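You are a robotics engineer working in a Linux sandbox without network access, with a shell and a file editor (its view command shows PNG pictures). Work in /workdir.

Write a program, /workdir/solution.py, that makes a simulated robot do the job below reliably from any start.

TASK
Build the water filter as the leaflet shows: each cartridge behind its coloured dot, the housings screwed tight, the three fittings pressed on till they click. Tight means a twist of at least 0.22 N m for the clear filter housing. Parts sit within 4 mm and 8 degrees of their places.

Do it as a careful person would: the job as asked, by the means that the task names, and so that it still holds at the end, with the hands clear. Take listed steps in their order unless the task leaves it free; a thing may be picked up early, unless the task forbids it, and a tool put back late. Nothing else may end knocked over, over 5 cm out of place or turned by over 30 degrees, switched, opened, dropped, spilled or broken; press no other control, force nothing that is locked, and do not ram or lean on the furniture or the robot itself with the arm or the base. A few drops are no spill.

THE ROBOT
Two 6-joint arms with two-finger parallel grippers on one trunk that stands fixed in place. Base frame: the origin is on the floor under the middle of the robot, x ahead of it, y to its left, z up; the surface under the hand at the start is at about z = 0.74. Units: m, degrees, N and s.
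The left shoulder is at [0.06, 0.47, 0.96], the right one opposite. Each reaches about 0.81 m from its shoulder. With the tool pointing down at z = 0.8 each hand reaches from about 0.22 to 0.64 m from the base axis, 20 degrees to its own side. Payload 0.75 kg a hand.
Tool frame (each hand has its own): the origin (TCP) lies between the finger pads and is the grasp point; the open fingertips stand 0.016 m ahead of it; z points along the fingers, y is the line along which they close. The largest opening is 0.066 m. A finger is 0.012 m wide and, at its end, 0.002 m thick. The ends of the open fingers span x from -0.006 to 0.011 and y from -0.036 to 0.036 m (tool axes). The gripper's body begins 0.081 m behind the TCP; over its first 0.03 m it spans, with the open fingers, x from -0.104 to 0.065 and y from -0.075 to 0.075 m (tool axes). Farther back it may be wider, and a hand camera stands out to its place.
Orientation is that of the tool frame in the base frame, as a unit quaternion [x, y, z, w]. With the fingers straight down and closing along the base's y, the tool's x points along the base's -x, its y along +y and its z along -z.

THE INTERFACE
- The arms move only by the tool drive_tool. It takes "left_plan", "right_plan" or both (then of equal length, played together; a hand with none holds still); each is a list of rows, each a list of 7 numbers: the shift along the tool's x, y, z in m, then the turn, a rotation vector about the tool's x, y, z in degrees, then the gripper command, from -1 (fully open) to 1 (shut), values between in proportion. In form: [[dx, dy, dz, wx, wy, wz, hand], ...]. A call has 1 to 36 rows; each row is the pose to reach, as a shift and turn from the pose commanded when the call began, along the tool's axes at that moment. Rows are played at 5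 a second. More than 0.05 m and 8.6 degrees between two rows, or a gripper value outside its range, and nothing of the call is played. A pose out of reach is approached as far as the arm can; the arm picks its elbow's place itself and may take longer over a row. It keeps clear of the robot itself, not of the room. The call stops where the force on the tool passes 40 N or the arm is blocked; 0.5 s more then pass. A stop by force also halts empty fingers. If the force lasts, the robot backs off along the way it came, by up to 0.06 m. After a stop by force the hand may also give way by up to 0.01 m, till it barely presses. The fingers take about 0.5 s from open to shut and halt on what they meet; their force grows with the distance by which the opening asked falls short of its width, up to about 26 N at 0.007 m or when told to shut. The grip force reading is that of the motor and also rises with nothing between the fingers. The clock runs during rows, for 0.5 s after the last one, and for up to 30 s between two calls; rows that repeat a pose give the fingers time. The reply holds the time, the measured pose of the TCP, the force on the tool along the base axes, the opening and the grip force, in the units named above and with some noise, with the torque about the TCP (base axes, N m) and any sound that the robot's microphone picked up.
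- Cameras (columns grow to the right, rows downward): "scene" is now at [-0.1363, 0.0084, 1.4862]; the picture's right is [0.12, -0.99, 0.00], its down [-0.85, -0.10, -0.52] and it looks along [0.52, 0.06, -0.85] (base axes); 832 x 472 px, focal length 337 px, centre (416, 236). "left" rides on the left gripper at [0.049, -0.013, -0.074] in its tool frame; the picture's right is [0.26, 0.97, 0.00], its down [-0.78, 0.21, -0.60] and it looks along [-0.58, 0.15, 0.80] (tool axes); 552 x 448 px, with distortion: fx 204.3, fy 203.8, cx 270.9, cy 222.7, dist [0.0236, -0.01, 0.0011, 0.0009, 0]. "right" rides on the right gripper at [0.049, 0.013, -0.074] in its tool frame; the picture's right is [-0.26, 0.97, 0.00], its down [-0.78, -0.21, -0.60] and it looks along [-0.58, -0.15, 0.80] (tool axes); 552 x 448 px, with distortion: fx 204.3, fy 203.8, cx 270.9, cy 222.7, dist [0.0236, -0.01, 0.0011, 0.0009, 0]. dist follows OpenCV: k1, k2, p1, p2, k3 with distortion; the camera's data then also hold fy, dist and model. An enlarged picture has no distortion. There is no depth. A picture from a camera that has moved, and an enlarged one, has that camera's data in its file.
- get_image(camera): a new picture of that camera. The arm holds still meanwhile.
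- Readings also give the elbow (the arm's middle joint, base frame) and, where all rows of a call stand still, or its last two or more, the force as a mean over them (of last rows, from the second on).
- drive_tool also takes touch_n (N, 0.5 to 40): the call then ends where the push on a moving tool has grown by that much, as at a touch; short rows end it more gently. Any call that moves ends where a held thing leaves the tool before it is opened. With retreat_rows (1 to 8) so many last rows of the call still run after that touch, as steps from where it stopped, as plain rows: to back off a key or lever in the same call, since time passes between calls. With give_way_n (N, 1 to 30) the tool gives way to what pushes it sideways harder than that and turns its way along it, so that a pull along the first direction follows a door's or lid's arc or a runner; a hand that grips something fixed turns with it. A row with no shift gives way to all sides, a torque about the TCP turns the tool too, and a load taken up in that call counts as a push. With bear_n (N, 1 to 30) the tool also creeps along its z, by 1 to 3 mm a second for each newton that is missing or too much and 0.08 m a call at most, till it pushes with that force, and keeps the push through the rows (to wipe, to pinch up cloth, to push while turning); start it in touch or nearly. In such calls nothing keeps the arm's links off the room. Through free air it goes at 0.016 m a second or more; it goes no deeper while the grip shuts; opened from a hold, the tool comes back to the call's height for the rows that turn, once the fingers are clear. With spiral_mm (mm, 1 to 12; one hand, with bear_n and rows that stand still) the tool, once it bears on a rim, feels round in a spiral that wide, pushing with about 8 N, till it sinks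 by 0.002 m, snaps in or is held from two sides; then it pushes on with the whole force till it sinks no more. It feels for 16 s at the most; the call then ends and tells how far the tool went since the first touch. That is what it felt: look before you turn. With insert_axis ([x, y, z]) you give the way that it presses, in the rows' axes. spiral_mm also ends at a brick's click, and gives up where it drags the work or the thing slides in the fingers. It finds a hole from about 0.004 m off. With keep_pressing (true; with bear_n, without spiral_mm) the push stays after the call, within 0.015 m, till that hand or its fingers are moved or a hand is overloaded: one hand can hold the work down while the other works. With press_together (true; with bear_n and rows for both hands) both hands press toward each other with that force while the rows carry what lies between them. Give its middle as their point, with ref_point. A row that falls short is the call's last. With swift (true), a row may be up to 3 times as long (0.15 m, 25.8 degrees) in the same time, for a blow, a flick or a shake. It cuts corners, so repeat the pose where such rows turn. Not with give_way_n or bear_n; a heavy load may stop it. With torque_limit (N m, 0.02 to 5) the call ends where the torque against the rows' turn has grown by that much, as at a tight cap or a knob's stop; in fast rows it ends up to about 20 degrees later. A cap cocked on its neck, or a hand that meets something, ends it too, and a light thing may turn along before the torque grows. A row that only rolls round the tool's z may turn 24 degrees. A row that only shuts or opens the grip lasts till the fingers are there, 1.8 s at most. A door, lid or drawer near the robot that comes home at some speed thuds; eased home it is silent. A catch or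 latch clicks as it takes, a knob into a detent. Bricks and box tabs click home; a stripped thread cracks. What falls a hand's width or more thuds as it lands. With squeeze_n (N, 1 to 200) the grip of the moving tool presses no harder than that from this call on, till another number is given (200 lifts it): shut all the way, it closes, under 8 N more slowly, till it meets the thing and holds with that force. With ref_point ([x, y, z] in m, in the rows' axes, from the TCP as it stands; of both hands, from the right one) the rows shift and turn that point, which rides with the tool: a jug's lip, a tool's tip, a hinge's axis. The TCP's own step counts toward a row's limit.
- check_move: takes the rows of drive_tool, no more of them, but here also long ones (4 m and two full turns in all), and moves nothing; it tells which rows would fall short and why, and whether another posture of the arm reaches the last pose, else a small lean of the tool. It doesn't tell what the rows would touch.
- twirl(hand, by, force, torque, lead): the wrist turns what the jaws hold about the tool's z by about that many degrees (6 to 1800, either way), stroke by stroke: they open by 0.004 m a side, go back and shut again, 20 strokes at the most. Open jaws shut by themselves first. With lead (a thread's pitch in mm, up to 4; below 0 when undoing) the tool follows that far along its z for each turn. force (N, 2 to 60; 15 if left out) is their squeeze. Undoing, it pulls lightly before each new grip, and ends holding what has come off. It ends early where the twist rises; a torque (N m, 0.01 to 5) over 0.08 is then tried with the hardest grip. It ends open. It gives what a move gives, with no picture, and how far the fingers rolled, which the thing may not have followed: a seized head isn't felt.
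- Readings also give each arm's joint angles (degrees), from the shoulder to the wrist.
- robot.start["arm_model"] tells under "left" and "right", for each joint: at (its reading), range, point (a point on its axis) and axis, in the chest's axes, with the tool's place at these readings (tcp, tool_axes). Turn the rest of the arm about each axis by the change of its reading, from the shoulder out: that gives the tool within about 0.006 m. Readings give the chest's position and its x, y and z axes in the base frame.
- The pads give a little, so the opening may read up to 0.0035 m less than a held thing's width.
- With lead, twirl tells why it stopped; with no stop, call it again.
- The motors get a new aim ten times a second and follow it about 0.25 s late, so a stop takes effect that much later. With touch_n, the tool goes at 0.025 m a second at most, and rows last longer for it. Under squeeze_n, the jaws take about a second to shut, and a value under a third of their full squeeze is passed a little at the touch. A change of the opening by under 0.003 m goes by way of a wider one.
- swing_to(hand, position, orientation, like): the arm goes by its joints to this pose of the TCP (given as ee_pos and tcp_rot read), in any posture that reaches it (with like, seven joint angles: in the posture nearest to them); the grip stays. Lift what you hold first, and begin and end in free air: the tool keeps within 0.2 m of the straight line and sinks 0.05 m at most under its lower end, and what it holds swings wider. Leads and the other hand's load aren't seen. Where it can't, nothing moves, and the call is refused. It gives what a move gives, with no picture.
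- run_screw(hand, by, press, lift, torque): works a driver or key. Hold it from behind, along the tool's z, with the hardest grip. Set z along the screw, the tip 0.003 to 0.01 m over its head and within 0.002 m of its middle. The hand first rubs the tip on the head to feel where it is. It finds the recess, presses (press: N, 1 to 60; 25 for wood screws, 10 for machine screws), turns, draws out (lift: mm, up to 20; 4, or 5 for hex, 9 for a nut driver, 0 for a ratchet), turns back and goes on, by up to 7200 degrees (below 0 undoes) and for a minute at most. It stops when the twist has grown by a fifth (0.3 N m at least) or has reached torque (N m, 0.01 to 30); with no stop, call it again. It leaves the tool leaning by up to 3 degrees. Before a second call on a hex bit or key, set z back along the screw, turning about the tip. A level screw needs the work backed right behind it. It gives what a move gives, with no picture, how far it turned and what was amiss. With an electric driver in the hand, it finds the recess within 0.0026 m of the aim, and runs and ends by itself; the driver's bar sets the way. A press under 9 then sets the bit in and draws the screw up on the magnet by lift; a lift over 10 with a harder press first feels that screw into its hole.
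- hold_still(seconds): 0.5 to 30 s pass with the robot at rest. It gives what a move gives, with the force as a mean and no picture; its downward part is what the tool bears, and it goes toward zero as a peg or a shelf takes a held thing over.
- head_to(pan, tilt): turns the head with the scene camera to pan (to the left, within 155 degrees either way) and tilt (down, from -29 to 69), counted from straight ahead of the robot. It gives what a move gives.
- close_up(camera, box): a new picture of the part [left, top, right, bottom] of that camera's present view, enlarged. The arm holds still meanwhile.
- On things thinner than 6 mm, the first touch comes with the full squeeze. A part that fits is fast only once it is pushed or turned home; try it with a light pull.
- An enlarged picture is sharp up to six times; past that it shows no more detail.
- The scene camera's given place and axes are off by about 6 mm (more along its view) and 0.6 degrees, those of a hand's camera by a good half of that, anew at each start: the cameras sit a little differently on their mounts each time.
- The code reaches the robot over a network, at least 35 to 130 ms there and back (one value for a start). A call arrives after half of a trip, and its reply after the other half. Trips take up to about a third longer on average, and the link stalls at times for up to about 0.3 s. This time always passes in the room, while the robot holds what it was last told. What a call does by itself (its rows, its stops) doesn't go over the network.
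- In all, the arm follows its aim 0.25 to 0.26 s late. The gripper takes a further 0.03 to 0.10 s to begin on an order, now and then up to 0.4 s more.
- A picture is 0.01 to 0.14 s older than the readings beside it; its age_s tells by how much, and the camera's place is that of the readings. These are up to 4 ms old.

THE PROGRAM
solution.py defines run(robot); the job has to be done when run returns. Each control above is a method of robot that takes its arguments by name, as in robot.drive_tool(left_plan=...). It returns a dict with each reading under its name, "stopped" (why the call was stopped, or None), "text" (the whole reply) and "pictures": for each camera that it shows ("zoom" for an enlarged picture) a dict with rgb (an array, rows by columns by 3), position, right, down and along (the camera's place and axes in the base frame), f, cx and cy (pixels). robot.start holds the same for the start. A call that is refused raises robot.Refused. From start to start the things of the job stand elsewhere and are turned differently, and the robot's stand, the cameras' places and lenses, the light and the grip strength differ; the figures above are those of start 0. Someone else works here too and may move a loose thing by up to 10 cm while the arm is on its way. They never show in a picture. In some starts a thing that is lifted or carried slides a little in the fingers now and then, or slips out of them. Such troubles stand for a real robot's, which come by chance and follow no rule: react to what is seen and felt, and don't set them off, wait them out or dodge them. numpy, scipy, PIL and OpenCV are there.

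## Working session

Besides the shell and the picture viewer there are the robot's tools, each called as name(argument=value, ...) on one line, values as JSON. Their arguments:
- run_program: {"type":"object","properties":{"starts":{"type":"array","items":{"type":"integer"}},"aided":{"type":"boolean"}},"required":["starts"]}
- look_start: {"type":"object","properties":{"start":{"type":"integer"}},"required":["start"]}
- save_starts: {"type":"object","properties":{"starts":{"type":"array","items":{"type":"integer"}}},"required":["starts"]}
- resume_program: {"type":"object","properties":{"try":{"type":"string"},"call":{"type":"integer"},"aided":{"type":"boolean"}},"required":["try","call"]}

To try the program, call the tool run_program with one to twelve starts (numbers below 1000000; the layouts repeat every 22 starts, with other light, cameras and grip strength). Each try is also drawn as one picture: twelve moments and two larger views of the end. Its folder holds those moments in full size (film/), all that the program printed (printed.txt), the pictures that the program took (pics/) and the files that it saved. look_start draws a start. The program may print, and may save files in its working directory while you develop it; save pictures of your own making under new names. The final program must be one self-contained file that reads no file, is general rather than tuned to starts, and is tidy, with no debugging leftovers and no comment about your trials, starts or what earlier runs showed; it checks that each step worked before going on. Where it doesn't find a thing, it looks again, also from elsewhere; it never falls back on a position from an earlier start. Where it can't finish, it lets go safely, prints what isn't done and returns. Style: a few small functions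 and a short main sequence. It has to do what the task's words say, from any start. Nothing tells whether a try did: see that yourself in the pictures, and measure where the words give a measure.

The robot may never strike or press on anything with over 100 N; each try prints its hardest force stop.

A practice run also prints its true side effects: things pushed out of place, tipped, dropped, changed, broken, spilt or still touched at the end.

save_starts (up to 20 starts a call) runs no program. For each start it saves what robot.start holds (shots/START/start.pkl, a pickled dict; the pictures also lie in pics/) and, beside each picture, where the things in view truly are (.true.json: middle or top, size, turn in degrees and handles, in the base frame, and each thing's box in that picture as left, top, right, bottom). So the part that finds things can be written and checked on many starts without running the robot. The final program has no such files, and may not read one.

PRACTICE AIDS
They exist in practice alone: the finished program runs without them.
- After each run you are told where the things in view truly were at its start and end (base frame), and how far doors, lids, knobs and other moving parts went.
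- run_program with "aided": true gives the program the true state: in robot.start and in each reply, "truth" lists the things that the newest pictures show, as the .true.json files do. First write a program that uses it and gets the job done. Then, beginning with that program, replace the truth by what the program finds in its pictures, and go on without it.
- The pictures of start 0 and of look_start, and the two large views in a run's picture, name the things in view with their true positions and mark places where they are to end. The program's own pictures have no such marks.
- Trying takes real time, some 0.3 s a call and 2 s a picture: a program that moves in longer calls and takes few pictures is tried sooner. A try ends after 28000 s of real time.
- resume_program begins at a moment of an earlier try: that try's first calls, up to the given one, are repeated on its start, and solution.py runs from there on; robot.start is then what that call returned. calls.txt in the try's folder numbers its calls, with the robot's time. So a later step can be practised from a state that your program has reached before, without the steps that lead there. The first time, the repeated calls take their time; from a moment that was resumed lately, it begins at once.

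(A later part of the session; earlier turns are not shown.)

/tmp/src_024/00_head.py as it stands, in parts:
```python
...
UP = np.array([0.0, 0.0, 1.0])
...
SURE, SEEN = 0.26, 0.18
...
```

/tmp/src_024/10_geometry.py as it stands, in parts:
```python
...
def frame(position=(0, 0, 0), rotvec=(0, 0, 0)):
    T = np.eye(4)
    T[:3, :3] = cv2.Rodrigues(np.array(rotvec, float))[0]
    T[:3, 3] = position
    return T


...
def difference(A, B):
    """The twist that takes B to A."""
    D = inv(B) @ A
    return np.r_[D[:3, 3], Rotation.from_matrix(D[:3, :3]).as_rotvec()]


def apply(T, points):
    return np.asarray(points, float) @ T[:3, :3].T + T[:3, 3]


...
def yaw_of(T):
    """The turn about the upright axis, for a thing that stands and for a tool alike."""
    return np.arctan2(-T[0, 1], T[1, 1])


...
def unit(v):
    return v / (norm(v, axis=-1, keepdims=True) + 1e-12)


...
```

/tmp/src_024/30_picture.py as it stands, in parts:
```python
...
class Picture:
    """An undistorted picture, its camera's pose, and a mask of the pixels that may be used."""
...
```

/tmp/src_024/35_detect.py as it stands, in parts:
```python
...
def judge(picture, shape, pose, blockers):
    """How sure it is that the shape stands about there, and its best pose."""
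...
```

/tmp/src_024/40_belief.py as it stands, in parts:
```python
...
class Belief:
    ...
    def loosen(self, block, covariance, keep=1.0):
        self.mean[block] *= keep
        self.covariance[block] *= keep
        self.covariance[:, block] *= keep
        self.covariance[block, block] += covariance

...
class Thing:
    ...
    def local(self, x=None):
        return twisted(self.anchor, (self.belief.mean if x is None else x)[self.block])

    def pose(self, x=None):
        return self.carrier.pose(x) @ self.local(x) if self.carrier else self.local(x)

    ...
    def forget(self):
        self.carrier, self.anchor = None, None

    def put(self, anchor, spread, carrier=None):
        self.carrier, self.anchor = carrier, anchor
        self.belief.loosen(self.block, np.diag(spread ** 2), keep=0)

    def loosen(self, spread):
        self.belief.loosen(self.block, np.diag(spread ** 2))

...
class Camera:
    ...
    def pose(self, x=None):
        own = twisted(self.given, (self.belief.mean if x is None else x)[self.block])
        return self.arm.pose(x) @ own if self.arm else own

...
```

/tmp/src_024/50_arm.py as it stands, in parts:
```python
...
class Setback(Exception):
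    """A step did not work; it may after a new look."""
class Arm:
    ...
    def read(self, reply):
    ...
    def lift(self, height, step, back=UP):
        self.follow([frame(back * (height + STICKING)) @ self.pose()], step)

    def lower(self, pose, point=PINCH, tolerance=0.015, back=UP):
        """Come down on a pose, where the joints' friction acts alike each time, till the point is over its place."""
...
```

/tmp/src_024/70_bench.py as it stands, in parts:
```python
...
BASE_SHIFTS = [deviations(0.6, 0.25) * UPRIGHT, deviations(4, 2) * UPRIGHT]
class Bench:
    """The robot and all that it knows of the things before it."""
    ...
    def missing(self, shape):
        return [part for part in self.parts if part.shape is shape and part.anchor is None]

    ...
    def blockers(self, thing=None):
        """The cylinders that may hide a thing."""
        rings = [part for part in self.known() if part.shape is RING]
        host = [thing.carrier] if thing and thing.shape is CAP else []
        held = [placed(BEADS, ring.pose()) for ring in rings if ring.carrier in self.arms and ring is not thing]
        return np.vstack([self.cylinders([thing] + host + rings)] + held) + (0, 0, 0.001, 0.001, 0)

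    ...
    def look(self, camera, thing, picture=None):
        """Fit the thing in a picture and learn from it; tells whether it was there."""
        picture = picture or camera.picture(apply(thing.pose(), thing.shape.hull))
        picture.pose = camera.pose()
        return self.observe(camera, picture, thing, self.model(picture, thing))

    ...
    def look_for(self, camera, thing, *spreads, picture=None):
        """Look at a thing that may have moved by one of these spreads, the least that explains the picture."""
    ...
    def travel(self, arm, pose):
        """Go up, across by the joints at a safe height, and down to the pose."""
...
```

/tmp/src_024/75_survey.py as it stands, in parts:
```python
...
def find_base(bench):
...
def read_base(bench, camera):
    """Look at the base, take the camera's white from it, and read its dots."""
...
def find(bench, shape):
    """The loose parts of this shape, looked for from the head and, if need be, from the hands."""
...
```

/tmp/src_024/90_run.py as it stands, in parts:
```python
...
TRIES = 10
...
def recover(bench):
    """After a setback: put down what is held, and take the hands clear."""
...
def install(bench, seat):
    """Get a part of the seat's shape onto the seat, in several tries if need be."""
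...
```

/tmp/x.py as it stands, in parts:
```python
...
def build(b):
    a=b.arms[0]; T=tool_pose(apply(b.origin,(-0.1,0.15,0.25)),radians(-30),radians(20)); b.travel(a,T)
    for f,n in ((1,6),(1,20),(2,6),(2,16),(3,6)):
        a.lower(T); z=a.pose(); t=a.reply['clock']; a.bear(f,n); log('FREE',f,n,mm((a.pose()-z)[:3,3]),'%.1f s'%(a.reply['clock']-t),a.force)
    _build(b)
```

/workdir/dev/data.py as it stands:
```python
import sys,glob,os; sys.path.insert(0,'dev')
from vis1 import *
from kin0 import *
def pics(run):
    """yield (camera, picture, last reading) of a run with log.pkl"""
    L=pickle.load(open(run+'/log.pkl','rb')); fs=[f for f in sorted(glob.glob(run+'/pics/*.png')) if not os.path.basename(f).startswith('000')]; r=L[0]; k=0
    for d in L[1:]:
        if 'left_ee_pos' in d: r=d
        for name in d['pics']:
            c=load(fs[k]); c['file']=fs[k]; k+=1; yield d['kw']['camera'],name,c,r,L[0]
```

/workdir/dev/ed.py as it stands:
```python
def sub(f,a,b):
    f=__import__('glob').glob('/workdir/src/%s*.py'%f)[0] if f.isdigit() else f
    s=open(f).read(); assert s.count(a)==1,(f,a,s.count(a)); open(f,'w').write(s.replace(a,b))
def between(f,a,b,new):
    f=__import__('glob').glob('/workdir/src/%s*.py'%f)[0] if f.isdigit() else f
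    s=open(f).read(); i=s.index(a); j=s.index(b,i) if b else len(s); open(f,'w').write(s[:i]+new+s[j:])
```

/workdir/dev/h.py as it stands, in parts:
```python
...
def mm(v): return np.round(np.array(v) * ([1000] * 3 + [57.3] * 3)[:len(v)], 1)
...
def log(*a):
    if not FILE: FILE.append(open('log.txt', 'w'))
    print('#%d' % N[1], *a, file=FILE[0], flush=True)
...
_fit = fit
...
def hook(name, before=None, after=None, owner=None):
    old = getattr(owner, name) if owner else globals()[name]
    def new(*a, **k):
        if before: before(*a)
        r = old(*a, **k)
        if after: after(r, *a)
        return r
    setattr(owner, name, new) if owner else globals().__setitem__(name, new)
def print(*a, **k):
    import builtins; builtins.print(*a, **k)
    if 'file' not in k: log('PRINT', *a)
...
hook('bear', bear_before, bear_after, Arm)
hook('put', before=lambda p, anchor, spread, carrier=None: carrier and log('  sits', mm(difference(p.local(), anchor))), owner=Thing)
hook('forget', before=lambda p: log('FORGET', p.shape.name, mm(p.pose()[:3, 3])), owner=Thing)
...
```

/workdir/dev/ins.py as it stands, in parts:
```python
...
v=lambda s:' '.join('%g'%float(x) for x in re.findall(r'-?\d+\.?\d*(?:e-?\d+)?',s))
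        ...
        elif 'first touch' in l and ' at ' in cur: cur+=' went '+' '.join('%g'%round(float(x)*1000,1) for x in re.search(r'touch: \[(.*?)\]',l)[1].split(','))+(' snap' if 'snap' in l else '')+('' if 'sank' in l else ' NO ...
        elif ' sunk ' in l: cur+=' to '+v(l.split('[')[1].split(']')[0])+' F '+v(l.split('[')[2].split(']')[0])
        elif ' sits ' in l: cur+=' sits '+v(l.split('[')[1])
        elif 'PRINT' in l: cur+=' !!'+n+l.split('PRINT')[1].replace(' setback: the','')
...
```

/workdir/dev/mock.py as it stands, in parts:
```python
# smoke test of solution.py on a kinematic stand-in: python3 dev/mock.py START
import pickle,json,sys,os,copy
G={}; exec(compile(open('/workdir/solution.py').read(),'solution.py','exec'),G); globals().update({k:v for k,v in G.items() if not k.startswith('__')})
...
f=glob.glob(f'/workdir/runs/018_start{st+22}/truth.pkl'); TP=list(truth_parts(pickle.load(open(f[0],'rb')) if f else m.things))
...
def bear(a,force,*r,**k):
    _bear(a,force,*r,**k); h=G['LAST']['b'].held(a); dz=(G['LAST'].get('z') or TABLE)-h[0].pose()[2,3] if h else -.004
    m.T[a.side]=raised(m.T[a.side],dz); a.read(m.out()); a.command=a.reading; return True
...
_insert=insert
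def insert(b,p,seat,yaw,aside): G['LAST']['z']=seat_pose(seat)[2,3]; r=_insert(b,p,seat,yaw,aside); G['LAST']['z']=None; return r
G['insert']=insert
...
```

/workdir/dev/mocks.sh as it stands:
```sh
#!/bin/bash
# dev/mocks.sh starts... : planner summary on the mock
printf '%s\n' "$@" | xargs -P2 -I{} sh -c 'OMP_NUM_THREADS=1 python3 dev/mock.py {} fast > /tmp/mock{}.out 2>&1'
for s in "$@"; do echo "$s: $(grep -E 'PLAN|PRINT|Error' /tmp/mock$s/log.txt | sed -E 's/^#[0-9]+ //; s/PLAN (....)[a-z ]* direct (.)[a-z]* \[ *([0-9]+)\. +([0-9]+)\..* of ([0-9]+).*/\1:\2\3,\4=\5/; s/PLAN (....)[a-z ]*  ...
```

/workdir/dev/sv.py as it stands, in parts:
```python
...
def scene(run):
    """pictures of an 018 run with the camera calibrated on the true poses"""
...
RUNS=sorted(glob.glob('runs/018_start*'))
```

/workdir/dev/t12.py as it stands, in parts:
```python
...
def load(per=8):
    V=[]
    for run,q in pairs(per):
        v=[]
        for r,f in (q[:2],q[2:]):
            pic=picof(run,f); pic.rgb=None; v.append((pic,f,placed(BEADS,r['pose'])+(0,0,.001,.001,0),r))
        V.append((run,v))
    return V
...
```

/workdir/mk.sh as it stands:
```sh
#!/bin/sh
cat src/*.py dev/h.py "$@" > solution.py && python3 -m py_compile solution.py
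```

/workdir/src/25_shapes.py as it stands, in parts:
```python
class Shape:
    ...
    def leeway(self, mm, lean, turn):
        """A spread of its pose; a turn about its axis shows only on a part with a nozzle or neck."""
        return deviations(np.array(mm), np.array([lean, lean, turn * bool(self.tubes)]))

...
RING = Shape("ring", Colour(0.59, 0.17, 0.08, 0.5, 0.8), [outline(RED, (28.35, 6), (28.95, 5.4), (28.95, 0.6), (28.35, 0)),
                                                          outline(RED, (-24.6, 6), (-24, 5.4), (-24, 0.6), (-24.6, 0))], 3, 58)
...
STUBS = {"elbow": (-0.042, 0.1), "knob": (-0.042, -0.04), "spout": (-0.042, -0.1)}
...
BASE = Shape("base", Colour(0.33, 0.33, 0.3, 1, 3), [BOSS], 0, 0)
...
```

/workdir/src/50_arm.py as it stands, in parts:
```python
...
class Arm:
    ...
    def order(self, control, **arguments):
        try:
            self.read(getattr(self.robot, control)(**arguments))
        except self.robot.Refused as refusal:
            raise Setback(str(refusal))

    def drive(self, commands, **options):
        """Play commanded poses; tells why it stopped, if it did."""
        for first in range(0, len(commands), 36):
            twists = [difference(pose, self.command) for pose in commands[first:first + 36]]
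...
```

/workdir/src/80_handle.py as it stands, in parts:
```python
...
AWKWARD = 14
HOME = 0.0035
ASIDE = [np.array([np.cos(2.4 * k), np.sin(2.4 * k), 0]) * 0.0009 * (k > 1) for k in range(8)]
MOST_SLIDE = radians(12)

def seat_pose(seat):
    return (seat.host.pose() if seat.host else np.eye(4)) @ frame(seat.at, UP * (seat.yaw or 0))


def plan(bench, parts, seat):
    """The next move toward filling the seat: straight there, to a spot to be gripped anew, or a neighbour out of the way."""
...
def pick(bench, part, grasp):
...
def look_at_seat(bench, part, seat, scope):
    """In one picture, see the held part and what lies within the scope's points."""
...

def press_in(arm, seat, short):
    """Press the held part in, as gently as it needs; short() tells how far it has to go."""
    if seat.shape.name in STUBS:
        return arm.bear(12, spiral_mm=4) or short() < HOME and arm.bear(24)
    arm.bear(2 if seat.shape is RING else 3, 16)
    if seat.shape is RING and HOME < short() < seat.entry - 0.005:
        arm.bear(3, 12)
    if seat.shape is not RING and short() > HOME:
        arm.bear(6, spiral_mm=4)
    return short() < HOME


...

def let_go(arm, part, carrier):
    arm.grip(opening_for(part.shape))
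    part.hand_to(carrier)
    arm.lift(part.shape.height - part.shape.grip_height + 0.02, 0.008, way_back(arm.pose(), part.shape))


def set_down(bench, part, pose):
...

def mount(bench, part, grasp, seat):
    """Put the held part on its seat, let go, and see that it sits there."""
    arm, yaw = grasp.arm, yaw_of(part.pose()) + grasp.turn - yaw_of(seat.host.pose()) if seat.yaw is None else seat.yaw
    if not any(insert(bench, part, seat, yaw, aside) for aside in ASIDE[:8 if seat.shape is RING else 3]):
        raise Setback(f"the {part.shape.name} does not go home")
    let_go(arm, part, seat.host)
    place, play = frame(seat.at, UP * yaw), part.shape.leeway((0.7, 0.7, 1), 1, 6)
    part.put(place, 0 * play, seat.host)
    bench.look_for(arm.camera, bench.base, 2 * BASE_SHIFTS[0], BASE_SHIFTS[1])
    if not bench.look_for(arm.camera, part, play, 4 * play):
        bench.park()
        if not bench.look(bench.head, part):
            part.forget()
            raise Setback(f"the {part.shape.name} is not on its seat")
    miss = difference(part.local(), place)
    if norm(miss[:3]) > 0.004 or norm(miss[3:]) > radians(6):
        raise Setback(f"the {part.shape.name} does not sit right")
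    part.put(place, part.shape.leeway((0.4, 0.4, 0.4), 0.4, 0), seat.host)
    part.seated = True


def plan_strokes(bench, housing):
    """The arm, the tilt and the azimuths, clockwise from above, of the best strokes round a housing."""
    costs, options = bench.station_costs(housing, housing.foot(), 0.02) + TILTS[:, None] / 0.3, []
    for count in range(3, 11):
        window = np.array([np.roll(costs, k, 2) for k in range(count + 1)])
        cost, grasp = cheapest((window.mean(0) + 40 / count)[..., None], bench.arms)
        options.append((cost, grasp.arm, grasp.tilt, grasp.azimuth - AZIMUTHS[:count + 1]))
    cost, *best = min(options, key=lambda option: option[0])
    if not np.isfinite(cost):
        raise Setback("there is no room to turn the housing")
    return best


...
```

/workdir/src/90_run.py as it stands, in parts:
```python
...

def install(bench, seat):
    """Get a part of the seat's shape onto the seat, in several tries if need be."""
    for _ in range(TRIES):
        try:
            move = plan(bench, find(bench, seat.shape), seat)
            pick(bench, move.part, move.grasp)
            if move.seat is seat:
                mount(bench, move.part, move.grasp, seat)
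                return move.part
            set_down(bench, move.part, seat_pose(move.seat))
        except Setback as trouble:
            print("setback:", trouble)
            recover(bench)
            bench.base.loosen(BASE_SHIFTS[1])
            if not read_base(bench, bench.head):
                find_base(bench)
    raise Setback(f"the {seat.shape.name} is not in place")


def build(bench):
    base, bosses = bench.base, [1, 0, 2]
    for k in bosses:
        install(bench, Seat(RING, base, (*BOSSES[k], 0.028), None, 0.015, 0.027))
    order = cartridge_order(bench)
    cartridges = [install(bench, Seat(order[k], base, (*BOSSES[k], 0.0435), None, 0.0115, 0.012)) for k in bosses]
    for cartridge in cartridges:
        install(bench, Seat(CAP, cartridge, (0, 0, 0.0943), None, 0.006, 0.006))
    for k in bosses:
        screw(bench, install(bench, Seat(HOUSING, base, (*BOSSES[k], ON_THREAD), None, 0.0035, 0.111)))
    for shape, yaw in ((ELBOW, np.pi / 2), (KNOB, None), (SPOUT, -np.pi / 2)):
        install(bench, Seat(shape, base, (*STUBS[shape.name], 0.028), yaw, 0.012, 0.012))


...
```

```bash
cd /workdir; ls runs/025_start16/pics | head -20; ls runs/025_start16/pics | wc -l; ls runs/025_start16 | grep -v fit; head -30 runs/025_start16/calls.txt | cut -c1-150; tail -3 runs/025_start16/calls.txt | cut -c1-150; tail -2 runs/025_start16/log.txt; du -sh runs; df -h /workdir | tail -1
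```

```text
000_left.json
000_left.png
000_right.json
000_right.png
000_scene.json
000_scene.png
009_scene.json
009_scene.png
010_zoom.json
010_zoom.png
011_zoom.json
011_zoom.png
018_zoom.json
018_zoom.png
022_zoom.json
022_zoom.png
023_zoom.json
023_zoom.png
028_zoom.json
028_zoom.png
112
calls.txt
film
film.png
log.pkl
log.txt
pics
printed.txt
solution.py
state00_call57.txt
state01_call109.txt
state02_call142.txt
1 0.8 s drive_tool
2 2.4 s swing_to
3 4.1 s drive_tool
4 4.9 s drive_tool
5 6.7 s swing_to
6 8.5 s drive_tool
7 9.7 s head_to
8 9.7 s get_image
9 9.9 s close_up
10 12.7 s close_up
11 14.6 s drive_tool
12 16.4 s swing_to
13 18.8 s drive_tool
14 19.8 s drive_tool
15 20.6 s drive_tool
16 20.7 s close_up
17 22.5 s drive_tool
18 23.3 s drive_tool
19 23.4 s close_up
20 23.8 s close_up
21 25.9 s drive_tool
22 27.2 s swing_to
23 29.2 s drive_tool
24 29.3 s close_up
25 30.8 s drive_tool
26 32.7 s swing_to
27 34.5 s drive_tool
28 35.3 s drive_tool
29 37.2 s swing_to
30 39.6 s drive_tool
184 279.5 s drive_tool
185 282.3 s swing_to
186 284.1 s drive_tool
#184 PRINT Not done: dev stop
#187 END real 467 s began 99620 cpu 55
2.2G	runs
/dev/vda        252G  3.7G   78G   5% /
```

```bash
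cd /workdir; for f in runs/02[2345]_start*/log.txt; do grep -E -B4 "left the tool|thud" $f | grep -E "left the tool|thud|in hand|bear|sunk" | cut -c1-170 | sed "s|^|$(dirname $f | cut -c6-) |"; done | head -50
```

```text
023_start17 #127   sunk [28.9 88.3 44.1] [-1.  -0.9  4.5] 0.0559
023_start17 #127   bear 3 foot in base [28.9 88.3 44.1]
023_start17 #128   sunk [28.3 80.5 43.9] [-2.6 -1.   7.2] 0.0559
023_start17 #129     drive_tool ['stopped in row 7 (right hand): the held thing left the tool C=M']
023_start9 #73 in hand [ 4.7  0.  12.5] 0.0569
023_start9 #74     drive_tool ['heard: thud', 'stopped in row 8 (right hand): the held thing left the tool C=M']
024_start16 #162   bear 1 foot in base [22.2  1.1 45.1] tool yaw -52 slid [-0.  -0.1 -0.1 -7.1  5.1  0.3]
024_start16 #163   sunk [22.1  1.1 38.6] [-2.3  0.9  0.8] 0.0565
024_start16 #169     swing_to ['heard: thud']
024_start16 #170     drive_tool ['stopped in row 4 (left hand): the held thing left the tool C=M']
024_start16 #287   bear 1 foot in base [21.6  0.3 45.4] tool yaw -43 slid [-0.   0.  -0.2 -0.7 -0.3  0. ]
024_start16 #288   sunk [22.4 -0.8 41.9] [-2.   1.3  0.4] 0.0556
024_start16 #289     drive_tool ['stopped in row 4 (left hand): the held thing left the tool C=M']
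024_start16 #863   bear 1 foot in base [22.7 82.4 46.6] tool yaw -51 slid [-0.   0.1 -0.2  0.2  0.7 -0. ]
024_start16 #864   sunk [23.1 82.4 42.3] [0.2 0.5 1.1] 0.0558
024_start16 #865     drive_tool ['stopped in row 4 (left hand): the held thing left the tool C=M']
024_start16 #1050   bear 1 foot in base [22.9 82.7 46.4] tool yaw -51 slid [ 0.2 -0.  -0.2  0.3 -0.5  0. ]
024_start16 #1051   sunk [23.  82.8 42.3] [ 0.6 -0.3  1.2] 0.0558
024_start16 #1054     drive_tool ['stopped in row 9 (left hand): the held thing left the tool C=M']
024_start9 #778   bear 1 foot in base [21.9 81.9 46.5] tool yaw -32 slid [-0.1 -0.  -0.4  0.4  3.5  0.1]
024_start9 #779   sunk [22.5 81.7 44.1] [-1.6  1.6  5.6] 0.0559
024_start9 #784     drive_tool ['stopped in row 4 (left hand): the held thing left the tool C=M']
025_start3 #106   bear 2 foot in base [21.8  0.8 46.1] tool yaw 32 slid [-0.2  0.  -0.  -0.  -0.1  0. ]
025_start3 #107   sunk [21.9  0.2 33.9] [-1.7 -1.3  0.1] 0.0553
025_start3 #107   bear 3 foot in base [21.9  0.2 33.9] tool yaw 32 slid [-0.2  0.  -0.  -0.  -0.1  0. ]
025_start3 #108   sunk [21.9  0.3 32.8] [-0.6 -0.7  2.5] 0.0553
025_start3 #109     drive_tool ['stopped in row 4 (right hand): the held thing left the tool C=M']
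025_start9 #196     drive_tool ['stopped in row 4 (left hand): the held thing left the tool C=M']
```

```bash
cd /workdir; python3 dev/ins.py runs/022_start7 runs/022_start2 | grep -v "^#[0-9]* ring" | cut -c1-200 | head -90; grep -h "first touch" runs/022_start7/log.txt | head -3 | cut -c1-400
```

```text
#84     drive_tool ['the left tool went since the first touch: [-0.0003, 0.0008, -0.0061]', 'stopped in row 6 (left hand): sank C=M']
#95     drive_tool ['the left tool went since the first touch: [-0.004, 0.0042, -0.0071]', 'stopped in row 6 (left hand): sank C=M']
#152     drive_tool ['the left tool went since the first touch: [-0.0002, 0.0014, -0.0122]', 'stopped in row 6 (left hand): sank C=M']Traceback (most recent call last):
  File "/workdir/dev/ins.py", line 11, in <module>
    x=v(l).split(); cur+='\n   %s b%s at %s y%s'%(n,x[1],' '.join(x[2:5]),x[5])+(' slid %s'%' '.join(x[6:]) if max(abs(float(k)) for k in x[6:])>1.5 else '')
                                                                          ~^^^
IndexError: list index out of range
```

```bash
cd /workdir; for s in 7 2; do grep -E "PLAN|bear|sunk|first touch|sits|PRINT" runs/022_start$s/log.txt | awk '/PLAN/{show=($0!~/ring/)} show' | sed -E 's/the (left|right) tool went since the first touch//; s/stopped in row 6 \((left|right) hand\)//; s/ +/ /g' | cut -c1-130 | head -64; done
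```

```text
#263 PLAN black cartridge direct left [ 20. 40. 270.] [374.1 169.1 740. ] pick cost 0.5 of 2.2
#286 bear 6 foot in base [23. -0.4 61.4]
#287 drive_tool [': [0.0007, -0.0011, -0.0086]', ': sank C=M']
#287 sunk [24.5 -2.3 44.7] [-2.1 2.1 0.4] 0.0336
#291 sits [-1.8 -1.5 -0.6 0.6 -0.7 0. ]
#296 PLAN white cartridge direct left [ 0. 320. 350.] [443.2 184.6 740. ] pick cost 0.2 of 0.9
#317 bear 6 foot in base [21.8 83.6 58. ]
#318 drive_tool [': [-0.0012, 0.0017, -0.0014]']
#318 sunk [23.5 81.9 44.3] [ 0.7 -1.1 4.6] 0.033
#322 sits [-0.4 0.3 2.7 -0.5 -0.6 -0. ]
#327 PLAN green cartridge direct left [ 30. 60. 240.] [434.2 277.5 740. ] pick cost 0.6 of 4.6
#356 bear 6 foot in base [ 23.9 -83.8 59.1]
#357 drive_tool [': [-0.0028, 0.0022, -0.0117]', ': sank C=M']
#357 sunk [ 24.3 -89. 44.5] [ 1.2 -1.5 3.4] 0.0338
#361 sits [ 1. 2.2 1.1 2.6 -1.3 0. ]
#366 PLAN end piece direct left [ 25. 200. 110.] [250.2 45.5 740. ] pick cost 1.5 of 5.5
#393 bear 6 foot in base [ 21.2 1.1 150. ]
#394 drive_tool [': [0.0007, -0.0013, -0.0007]']
#394 sunk [ 23.5 -1.8 136.9] [ 1.7 -1.3 9.2] 0.0269
#398 sits [-0.1 -1.1 -0.8 -0.3 0.2 0. ]
#403 PLAN end piece direct left [ 20. 300. 20.] [340.8 -21.9 740. ] pick cost 3.4 of 7.0
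#431 bear 6 foot in base [ 22.3 84.1 150.7]
#432 drive_tool [': [0.0005, -0.0005, -0.0005]']
#432 sunk [ 24.1 81.8 137.3] [ 0.1 -0.3 7.3] 0.0268
#436 sits [ 1.2 -1.6 -1.4 0.1 -0.1 0. ]
#441 PLAN end piece direct left [ 45. 210. 100.] [232. -5.4 740. ] pick cost 2.9 of 8.7
#464 bear 6 foot in base [ 21.1 -82.5 148.8]
#465 drive_tool [': [0.0005, -0.0008, -0.0003]']
#465 sunk [ 23.5 -84.7 137.4] [ 1.4 -2.2 7.5] 0.0265
#469 sits [-0.9 -1.3 -0.6 0.9 -1.4 0. ]
#474 PLAN housing direct left [ 25. 290. 20.] [308.1 -92.3 740. ] pick cost 0.4 of 2.7
#502 bear 6 foot in base [22.1 0.4 47.1]
#503 drive_tool [': [-0.0009, 0.0019, -0.0006]']
#503 sunk [23.8 -1.7 39.8] [ 2. -6.1 -0.7] 0.0541
#507 sits [ 0.5 0.7 0. 0.2 0.3 -0. ]
#615 PLAN housing direct right [ 40. 110. 310.] [ 449.2 -300.9 740. ] pick cost 0.7 of 6.0
#642 bear 6 foot in base [22. 82.4 46. ]
#643 drive_tool [': [-0.0014, 0.0007, -0.002]', ': sank C=M']
#643 sunk [24.2 87.7 39.6] [-1.7 -2.5 -3.6] 0.0534
#647 sits [-1.5 2. -0.3 0.2 0.1 -0. ]
#753 PLAN housing direct right [15. 30. 10.] [ 475.7 -200.4 740. ] pick cost 0.2 of 1.9
#777 bear 6 foot in base [ 21.5 -82.2 45.5]
#778 drive_tool [': [-0.0008, -0.001, -0.0006]']
#778 sunk [ 23.1 -81.3 38.2] [-1.8 -1.9 4.5] 0.0535
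#782 sits [ 0. 0.2 -1.4 0.1 0.1 0. ]
#890 PLAN elbow RELAY [ 473.3 -294.1 740. ] right [ 0. 30. 320.] [ 372.5 -298.5 740. ] pick cost 0.5 of 16.4
#905 bear 2 foot in base [ 31.1 -300.7 5.4]
#906 sunk [ 31.6 -300.3 -0.4] [-0.3 -1.2 2.3] 0.0198
#912 PLAN elbow direct right [ 40. 300. 102.] [ 473.2 -294. 740. ] pick cost 0.8 of 9.7
#937 bear 12 foot in base [-42.9 100.1 44.6]
#938 drive_tool [': [-0.0041, -0.0032, -0.0005]', 'heard: snap', ': sank C=M']
#938 sunk [-45.6 98.7 27.5] [-1.8 -2.6 2.4] 0.0198
#942 PRINT setback: the elbow does not sit right
#947 PLAN elbow direct left [40. 40. 2.] [384.8 102.3 768.1] pick cost 1.2 of 9.5
#974 bear 12 foot in base [-40.8 99.7 43.8]
#975 drive_tool [': [-0.0016, 0.0, -0.0096]', 'heard: snap', ': sank C=M']
#975 sunk [-42.1 99.7 27.9] [-0.6 1.6 0.6] 0.0199
#979 sits [-0.3 2.6 0. 0.1 0. 0. ]
#984 PLAN knob direct right [ 35. 150. 200.] [ 311. -285.7 740. ] pick cost 1.3 of 4.5
#1009 bear 12 foot in base [-41.9 -40.8 43.8]
#1010 drive_tool [': [-0.0004, -0.0002, -0.001]', 'heard: snap', ': sank C=M']
#1010 sunk [-41.6 -40.2 27.8] [-1.7 -2.7 0.7] 0.0238
#1014 sits [ 0.1 0.6 -1.3 -0. -0.3 0. ]
#1019 PLAN spout direct right [ 10. 350. 7.] [ 259.7 -202.9 740. ] pick cost 2.4 of 7.0
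#162 PLAN black cartridge direct left [ 30. 50. 270.] [456.2 289. 740. ] pick cost 0.6 of 3.2
#184 bear 6 foot in base [22.3 -0.1 61.4]
#185 drive_tool [': [-0.0007, 0.0002, -0.0009]']
#185 sunk [22.4 -0.8 42.9] [-1.3 1.8 4.5] 0.0332
#189 sits [-0.9 -0.9 -0.7 0.1 -0.2 -0. ]
#194 PLAN white cartridge direct left [ 25. 350. 330.] [583.5 212.7 740. ] pick cost 0.5 of 2.3
#214 bear 6 foot in base [22.6 82.3 59.7]
#215 drive_tool [': [0.0007, -0.0009, -0.0082]', ': sank C=M']
#215 sunk [24.7 81.9 45.1] [-1.8 2.1 4. ] 0.0332
#219 sits [-0.4 1.1 0.6 0.1 -1.2 -0. ]
#224 PLAN green cartridge direct left [ 45. 300. 10.] [686.1 270.8 740. ] pick cost 1.1 of 9.1
#249 bear 6 foot in base [ 22. -82.9 58.4]
#250 drive_tool [': [0.0001, 0.0004, -0.0005]']
#250 sunk [ 23.1 -84.1 43.9] [ 0.1 -0.3 4.7] 0.0333
#254 sits [ 0.1 0.6 -0.1 -1. -0.4 -0. ]
#259 PLAN end piece direct left [ 30. 260. 60.] [514.6 192.7 740. ] pick cost 1.6 of 6.5
#282 bear 6 foot in base [ 21.7 0.4 148.9]
#283 drive_tool [': [0.0008, -0.0005, -0.001]']
#283 sunk [ 23.7 -1.6 138.4] [-0.9 1.6 7.2] 0.0266
#287 sits [-0.3 -2.5 -1.2 1.2 0.3 -0. ]
#292 PLAN end piece direct left [ 20. 340. 340.] [565.8 286.2 740. ] pick cost 1.2 of 5.0
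#316 bear 6 foot in base [ 21.2 83.9 148.2]
#317 drive_tool [': [-0.0031, 0.0015, -0.0001]']
#317 sunk [ 19.5 84.2 137.4] [0.4 1. 5.4] 0.0269
#321 PRINT setback: the end piece does not sit right
#326 PLAN end piece direct left [ 25. 0. 320.] [540.7 106.9 873. ] pick cost 2.7 of 6.6
#337 PRINT setback: the end piece is not in the fingers
#342 PLAN end piece direct left [ 25. 330. 350.] [547.1 106. 875.8] pick cost 2.8 of 6.8
#352 PRINT setback: the end piece is not in the fingers
#357 PLAN end piece direct left [ 25. 330. 350.] [548.5 107.1 876.4] pick cost 2.6 of 6.6
#361 PRINT setback: the end piece is not where it was
#366 PLAN end piece direct left [ 40. 290. 350.] [434.7 -11.6 740. ] pick cost 6.0 of 11.0
#393 bear 6 foot in base [ 21.5 82.6 148.2]
#394 sunk [15.6 81.3 66. ] [-0.1 -0.2 1.1] 0.0267
#398 PRINT setback: the end piece does not sit right
#403 PLAN end piece direct left [ 20. 340. 340.] [542. 104.6 806. ] pick cost 4.3 of 8.1
#409 PRINT setback: the end piece is not where it was
#448 PLAN housing RELAY [334. 177.1 740. ] right [ 40. 90. 340.] [ 522.7 -169.5 740. ] pick cost 0.6 of 6.2
#463 bear 2 foot in base [-191.7 151.4 6.4]
#464 sunk [-191. 151.9 1.6] [-1.5 -3. 4.3] 0.0542
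#511 PLAN spout RELAY [474.7 286.2 740. ] left [ 5. 300. 40.] [359.3 -26.7 740. ] pick cost 0.9 of 6.9
#529 bear 2 foot in base [-50.9 260.7 7.1]
#530 sunk [-50.3 259.9 1.1] [-0.2 0. 0.2] 0.0069
#576 PLAN housing RELAY [ 421.2 -273.5 740. ] right [ 0. 40. 350.] [ 380.6 -184.7 740. ] pick cost 0.2 of 5.4
#591 bear 2 foot in base [-101.1 -297.4 7.2]
#592 sunk [-100.9 -297.3 1.2] [-0.5 0.4 0.8] 0.0542
#639 PLAN housing RELAY [ 541.3 -254.2 740. ] right [ 10. 350. 30.] [ 609.6 -310.5 740. ] pick cost 0.5 of 6.5
#654 bear 2 foot in base [ 19. -277.7 8.2]
#655 sunk [ 19.9 -277.1 0.7] [ 1. -0.1 3.1] 0.0539
#657 PRINT Not done: the end piece is not in place
```

```bash
cd /workdir; cat > /tmp/e.py <<'EOF'
exec(open('dev/ed.py').read())
sub('50','''            raise Setback(str(refusal))
''','''            raise Setback(str(refusal))
        if "left the tool" in self.reply["text"]:
            self.command = self.reading
            raise Setback("the part has slipped out of the fingers")
''')
between('80','HOME = 0.0035','MOST_SLIDE','''RING_STAGES = [(3, radians(2.5)), (3, radians(4)), (10, radians(6))]
''')
between('80','def press_in(','def let_go(','''def press_in(bench, part, seat, place):
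    """Press the held part in, as gently as it needs; tells whether it went home."""
    arm = part.carrier

    def home(margin):
        return (part.pose() - seat.host.pose() @ place)[2, 3] < margin

    if seat.shape.name in STUBS:
        return arm.bear(12, spiral_mm=4) or home(0.004) and arm.bear(24)
    if seat.shape is RING:
        for rows, most_lean in RING_STAGES:
            arm.bear(2, rows)
            look_at_seat(bench, part, seat, apply(seat.host.pose() @ place, RING.hull))
            if norm(part.pose()[:2, 2]) > most_lean:
                return False
        return home(0.008)
    arm.bear(3, 16)
    if not home(seat.entry / 2):
        arm.bear(6, spiral_mm=4)
    return home(max(seat.entry / 2, 0.003))


def insert(bench, part, seat, place):
    """Bring the held part over its place and press it in. Where it catches, try again toward the side that was held up."""
    arm, aside = part.carrier, np.zeros(3)

    def above(height):
        return frame(UP * height + aside) @ seat.host.pose() @ place @ inv(part.local())

    bench.travel(arm, above(seat.clearance + 0.022))
    if not look_at_seat(bench, part, seat, apply(bench.base.pose(), BASE.hull)):
        raise Setback("the filter base is not where it was")
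    if seat.clearance > 0.1:
        arm.lower(above(seat.clearance + 0.006), part.local()[:3, 3], 0.002)
        arm.lower(above(seat.clearance - 0.03))
    for attempt in range(8 if seat.shape is RING else 4):
        arm.lower(above(seat.entry + 0.009), part.local()[:3, 3])
        look_at_seat(bench, part, seat, apply(seat.host.pose() @ place, part.shape.hull))
        arm.lower(above(seat.entry + 0.0035), part.local()[:3, 3], 0.0006 if seat.shape is RING else 0.001)
        if press_in(bench, part, seat, place):
            return
        lean = part.pose()[:3, 2] * (1, 1, 0)
        aside = aside / 2 + 0.0009 * unit(-lean if norm(lean) > radians(2) else np.array([np.cos(2.4 * attempt), np.sin(2.4 * attempt), 0]))
        arm.lift(seat.entry, 0.008)
    raise Setback(f"the {part.shape.name} does not go home")


''')
between('80','def mount(','def plan_strokes(','''def check_seat(bench, camera, part, place):
    """See whether a part sits on its place, and take it as seated if so."""
    play = part.shape.leeway((0.7, 0.7, 1), 1, 6)
    if bench.look_for(camera, part, play, 4 * play):
        miss = difference(part.local(), place)
        part.seated = norm(miss[:3]) < 0.004 and norm(miss[3:]) < radians(6)
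    if part.seated:
        part.put(place, part.shape.leeway((0.4, 0.4, 0.4), 0.4, 0), part.carrier)
    return part.seated


def mount(bench, part, grasp, seat):
    """Put the held part on its seat, let go, and see that it sits there."""
    arm, yaw = grasp.arm, yaw_of(part.pose()) + grasp.turn - yaw_of(seat.host.pose()) if seat.yaw is None else seat.yaw
    place = frame(seat.at, UP * yaw)
    insert(bench, part, seat, place)
    let_go(arm, part, seat.host)
    part.put(place, np.zeros(6), seat.host)
    bench.look_for(arm.camera, bench.base, 2 * BASE_SHIFTS[0], BASE_SHIFTS[1])
    if not check_seat(bench, arm.camera, part, place):
        part.forget()
        raise Setback(f"the {part.shape.name} does not sit right")


def left_on(bench, seat):
    """The part, if any, that has been left on the seat, well or badly."""
    place = frame(seat.at, UP * (seat.yaw or 0))
    for part in bench.missing(seat.shape)[:1]:
        part.put(place, part.shape.leeway((1, 1, 3), 4, 12), seat.host)
        picture = bench.head.picture(apply(part.pose(), part.shape.hull))
        if bench.look(bench.head, part, picture) and judge(picture, part.shape, part.pose(), bench.blockers(part))[0] > SURE:
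            if seat.shape.name not in STUBS:
                check_seat(bench, bench.head, part, place)
            return part
        part.forget()


''')
between('90','def install(','def build(','''def install(bench, seat):
    """Get a part of the seat's shape onto the seat, in several tries if need be."""
    for attempt in range(TRIES):
        try:
            part = left_on(bench, seat) if attempt else None
            if part and part.seated:
                return part
            move = plan(bench, [part] if part else find(bench, seat.shape), seat)
            pick(bench, move.part, move.grasp)
            if move.seat is seat:
                mount(bench, move.part, move.grasp, seat)
                return move.part
            set_down(bench, move.part, seat_pose(move.seat))
        except Setback as trouble:
            print("setback:", trouble)
            recover(bench)
            bench.base.loosen(BASE_SHIFTS[1])
            if not read_base(bench, bench.head):
                find_base(bench)
    raise Setback(f"the {seat.shape.name} is not in place")


''')
EOF
python3 /tmp/e.py; cat dev/lib.py | head -20
```

```text
import glob,sys,pickle,json,os,time
sys.path.insert(0,'/workdir/dev')
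exec(''.join(open(f).read() for f in sorted(glob.glob('/workdir/src/*.py'))))
from PIL import Image
import data as D
from kin0 import Kin,J as JJ
np.set_printoptions(precision=2,suppress=True,linewidth=170)
def draw(pic,model,pose,name,sc=1.5):
    px,n,c,_=linearise(pic,model,pose,np.eye(6)[:,:1]); im=pic.rgb.copy(); im[pic.usable==0]*=0.7; im[pic.usable==0,2]+=40
    im=cv2.resize(im.clip(0,255).astype(np.uint8),None,fx=sc,fy=sc,interpolation=cv2.INTER_CUBIC)
    if len(px):
      o,s=pic.nearest_edges(px,n,c,2)
      for p,oo,ss in zip(px,o,s): cv2.circle(im,tuple(((p+.5)*sc).astype(int)),1,(0,220,0) if abs(oo)<1 and ss>.3 else (255,0,255),-1)
    if name: Image.fromarray(im).save(name)
    return im
def undist(c):
    if 'dist' not in c: return c
    K=np.array([[c['f'],0,c['cx']],[0,c['fy'],c['cy']],[0,0,1]]); K2=K.copy(); K2[1,1]=c['f']
    return dict(c,rgb=cv2.undistort(c['rgb'],K,np.array(c['dist'],float),None,K2))
```

```bash
cd /workdir; cat > /tmp/e.py <<'EOF'
exec(open('dev/ed.py').read())
between('80','def check_seat(','def plan_strokes(','''def check_seat(bench, camera, part, place):
    """See whether a part sits on its place, and take it as seated if so."""
    play = part.shape.leeway((0.7, 0.7, 1), 1, 6)
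    if not bench.look_for(camera, part, play, 4 * play):
        return part.forget()
    miss = difference(part.local(), place)
    if norm(miss[:3]) < 0.004 and norm(miss[3:]) < radians(6):
        part.put(place, part.shape.leeway((0.4, 0.4, 0.4), 0.4, 0), part.carrier)
        part.seated = True


def mount(bench, part, grasp, seat):
    """Put the held part on its seat, let go, and see that it sits there."""
    arm, yaw = grasp.arm, yaw_of(part.pose()) + grasp.turn - yaw_of(seat.host.pose()) if seat.yaw is None else seat.yaw
    place = frame(seat.at, UP * yaw)
    insert(bench, part, seat, place)
    let_go(arm, part, seat.host)
    part.put(place, np.zeros(6), seat.host)
    bench.look_for(arm.camera, bench.base, 2 * BASE_SHIFTS[0], BASE_SHIFTS[1])
    check_seat(bench, arm.camera, part, place)
    if not part.seated:
        raise Setback(f"the {part.shape.name} does not sit right")


def left_on(bench, seat):
    """The part, if any, that has been left on the seat, well or badly."""
    place = frame(seat.at, UP * (seat.yaw or 0))

    def there():
        return [part for part in bench.parts if part.shape is seat.shape and part.carrier is seat.host
                and norm(part.local()[:3, 3] - seat.at) < 0.03]

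    for part in [] if there() else bench.missing(seat.shape)[:1]:
        part.put(place, part.shape.leeway((1, 1, 3), 4, 12), seat.host)
        picture = bench.head.picture(apply(part.pose(), part.shape.hull))
        if not bench.look(bench.head, part, picture) or judge(picture, part.shape, part.pose(), bench.blockers(part))[0] < SURE:
            part.forget()
        elif seat.shape.name not in STUBS:
            check_seat(bench, bench.head, part, place)
    return there()


''')
sub('90','''            part = left_on(bench, seat) if attempt else None
            if part and part.seated:
                return part
            move = plan(bench, [part] if part else find(bench, seat.shape), seat)
''','''            left = left_on(bench, seat) if attempt else []
            if left and left[0].seated:
                return left[0]
            move = plan(bench, left or find(bench, seat.shape), seat)
''')
sub('dev/mock.py','''def insert(b,p,seat,yaw,aside): G['LAST']['z']=seat_pose(seat)[2,3]; r=_insert(b,p,seat,yaw,aside)''','''def insert(b,p,seat,place): G['LAST']['z']=seat_pose(seat)[2,3]; r=_insert(b,p,seat,place)''')
sub('dev/h.py','''hook('put', before''','''def las_after(r, b, p, seat, scope):
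    T = inv(b.base.pose()) @ p.pose(); log('  seen', mm(T[:3, 3]), 'lean', np.degrees(T[:2, 2]).round(1))
hook('look_at_seat', after=las_after)
hook('put', before''')
sub('dev/ins.py',"        elif ' sits ' in l:","        elif ' seen ' in l and cur.endswith(' .'): cur=cur[:-2]+' seen '+v(l.split('[')[1].split(']')[0])+' L '+v(l.split('[')[2])\n        elif ' sits ' in l:")
sub('dev/ins.py',"""+' F '+v(l.split('[')[2].split(']')[0])""","""+' .'""")
EOF
python3 /tmp/e.py; ./mk.sh dev/none.py && dev/mocks.sh 0 9; tail -3 /tmp/mock0.out
cat > dev/t14.py <<'EOF'
# offline find_base test
exec(open('dev/sv.py').read())
for run in RUNS:
    P,C,parts=scene(run); B=[T for s,T in parts if s is BASE][0]
    class R:
        start=pickle.load(open('shots/0/start.pkl','rb'))
        def head_to(**k): pass
        def get_image(**k): return {'pictures':{'scene':P[1]}}
    b=Bench(R); calls=[]
    def picture(points):
        calls.append(1); return Picture(P[1] if np.ptp(points[:,1])>.4 else P[0],b.head.pose(),b.head.white)
    b.head.picture=picture; Q=[]; _fit=fit
    def fit(*a): f=_fit(*a); Q.append(round(f.quality,2)); return f
    try: find_base(b); print(run[-2:],Q,(difference(b.base.pose(),B)*[1e3,1e3,1e3,57,57,57]).round(1),b.dots.diagonal().round(2),b.dots.max(1).round(2))
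    except Setback as e: print(run,e,Q)
    fit=_fit
EOF
python3 dev/t14.py
```

```text
0: ring:l15,300=4 ring:l0,320=4 ring:l40,60=8 blac:l20,60=2 whit:l15,310=1 gree:l30,280=4 end :l20,20=5 end :l5,330=3 end :l30,260=7 hous:l25,300=2 hous:l60,320=12 hous:r35,90=3 elbo>l12 elbo:l55,260=8 knob:r35,140=5 spou:l40,310=5 PRINT The water filter is built. 
9: ring:r30,120=6 ring:l30,40=7 ring>l14 ring:r25,60=6 blac:l50,50=5 whit:l30,20=3 gree>l7 gree:r20,60=2 end :r30,120=6 end :l30,40=6 end :r25,50=5 hous:r40,80=4 hous>r8 hous:l40,250=4 hous:r25,30=2 elbo>r14 elbo:l50,0=9 knob:r35,280=4 spou:r45,350=5 PRINT The water filter is built. 
The water filter is built.
22 [np.float64(0.58)] [-8.5  1.1  0.   0.   0.  -0.4] [0.59 0.66 0.75] [0.59 0.66 0.75]
23 [np.float64(0.58)] [-4.   3.6  0.   0.   0.   0.3] [0.93 0.76 0.72] [0.93 0.76 0.72]
24 [np.float64(0.53)] [ 4.4  2.   0.   0.   0.  -0.1] [0.71 0.82 0.66] [0.71 0.82 0.66]
25 [np.float64(0.56)] [ 3.   4.2  0.   0.   0.  -0. ] [0.69 0.76 0.66] [0.69 0.76 0.66]
26 [np.float64(0.57)] [-2.6 -5.8  0.   0.   0.  -0.5] [0.81 0.52 0.58] [0.81 0.52 0.58]
27 [np.float64(0.55)] [1.2 2.2 0.  0.  0.  0.2] [0.75 0.7  0.58] [0.75 0.7  0.58]
28 [np.float64(0.57)] [6.5 6.  0.  0.  0.  0.8] [0.63 0.9  0.64] [0.63 0.9  0.64]
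29 [np.float64(0.59)] [-6.6 -4.   0.   0.   0.  -0.1] [0.75 0.59 0.85] [0.75 0.59 0.85]
30 [np.float64(0.58)] [ 2.1 -2.9  0.   0.   0.   0.6] [0.75 0.57 0.54] [0.75 0.57 0.54]
31 [np.float64(0.59)] [ 0.2 -5.7  0.   0.   0.  -0.9] [0.64 0.83 0.61] [0.64 0.83 0.61]
32 [np.float64(0.58)] [-1.2  2.4  0.   0.   0.   0.3] [0.82 0.56 0.47] [0.82 0.56 0.47]
39 [np.float64(0.61)] [ 4.6 -8.8  0.   0.   0.   0.1] [0.72 0.78 0.58] [0.72 0.78 0.58]
```

```bash
cd /workdir; echo "STOP=4; CAP_CALLS=270" > /tmp/s.py; ./mk.sh /tmp/s.py
```

```text
(no output)
```

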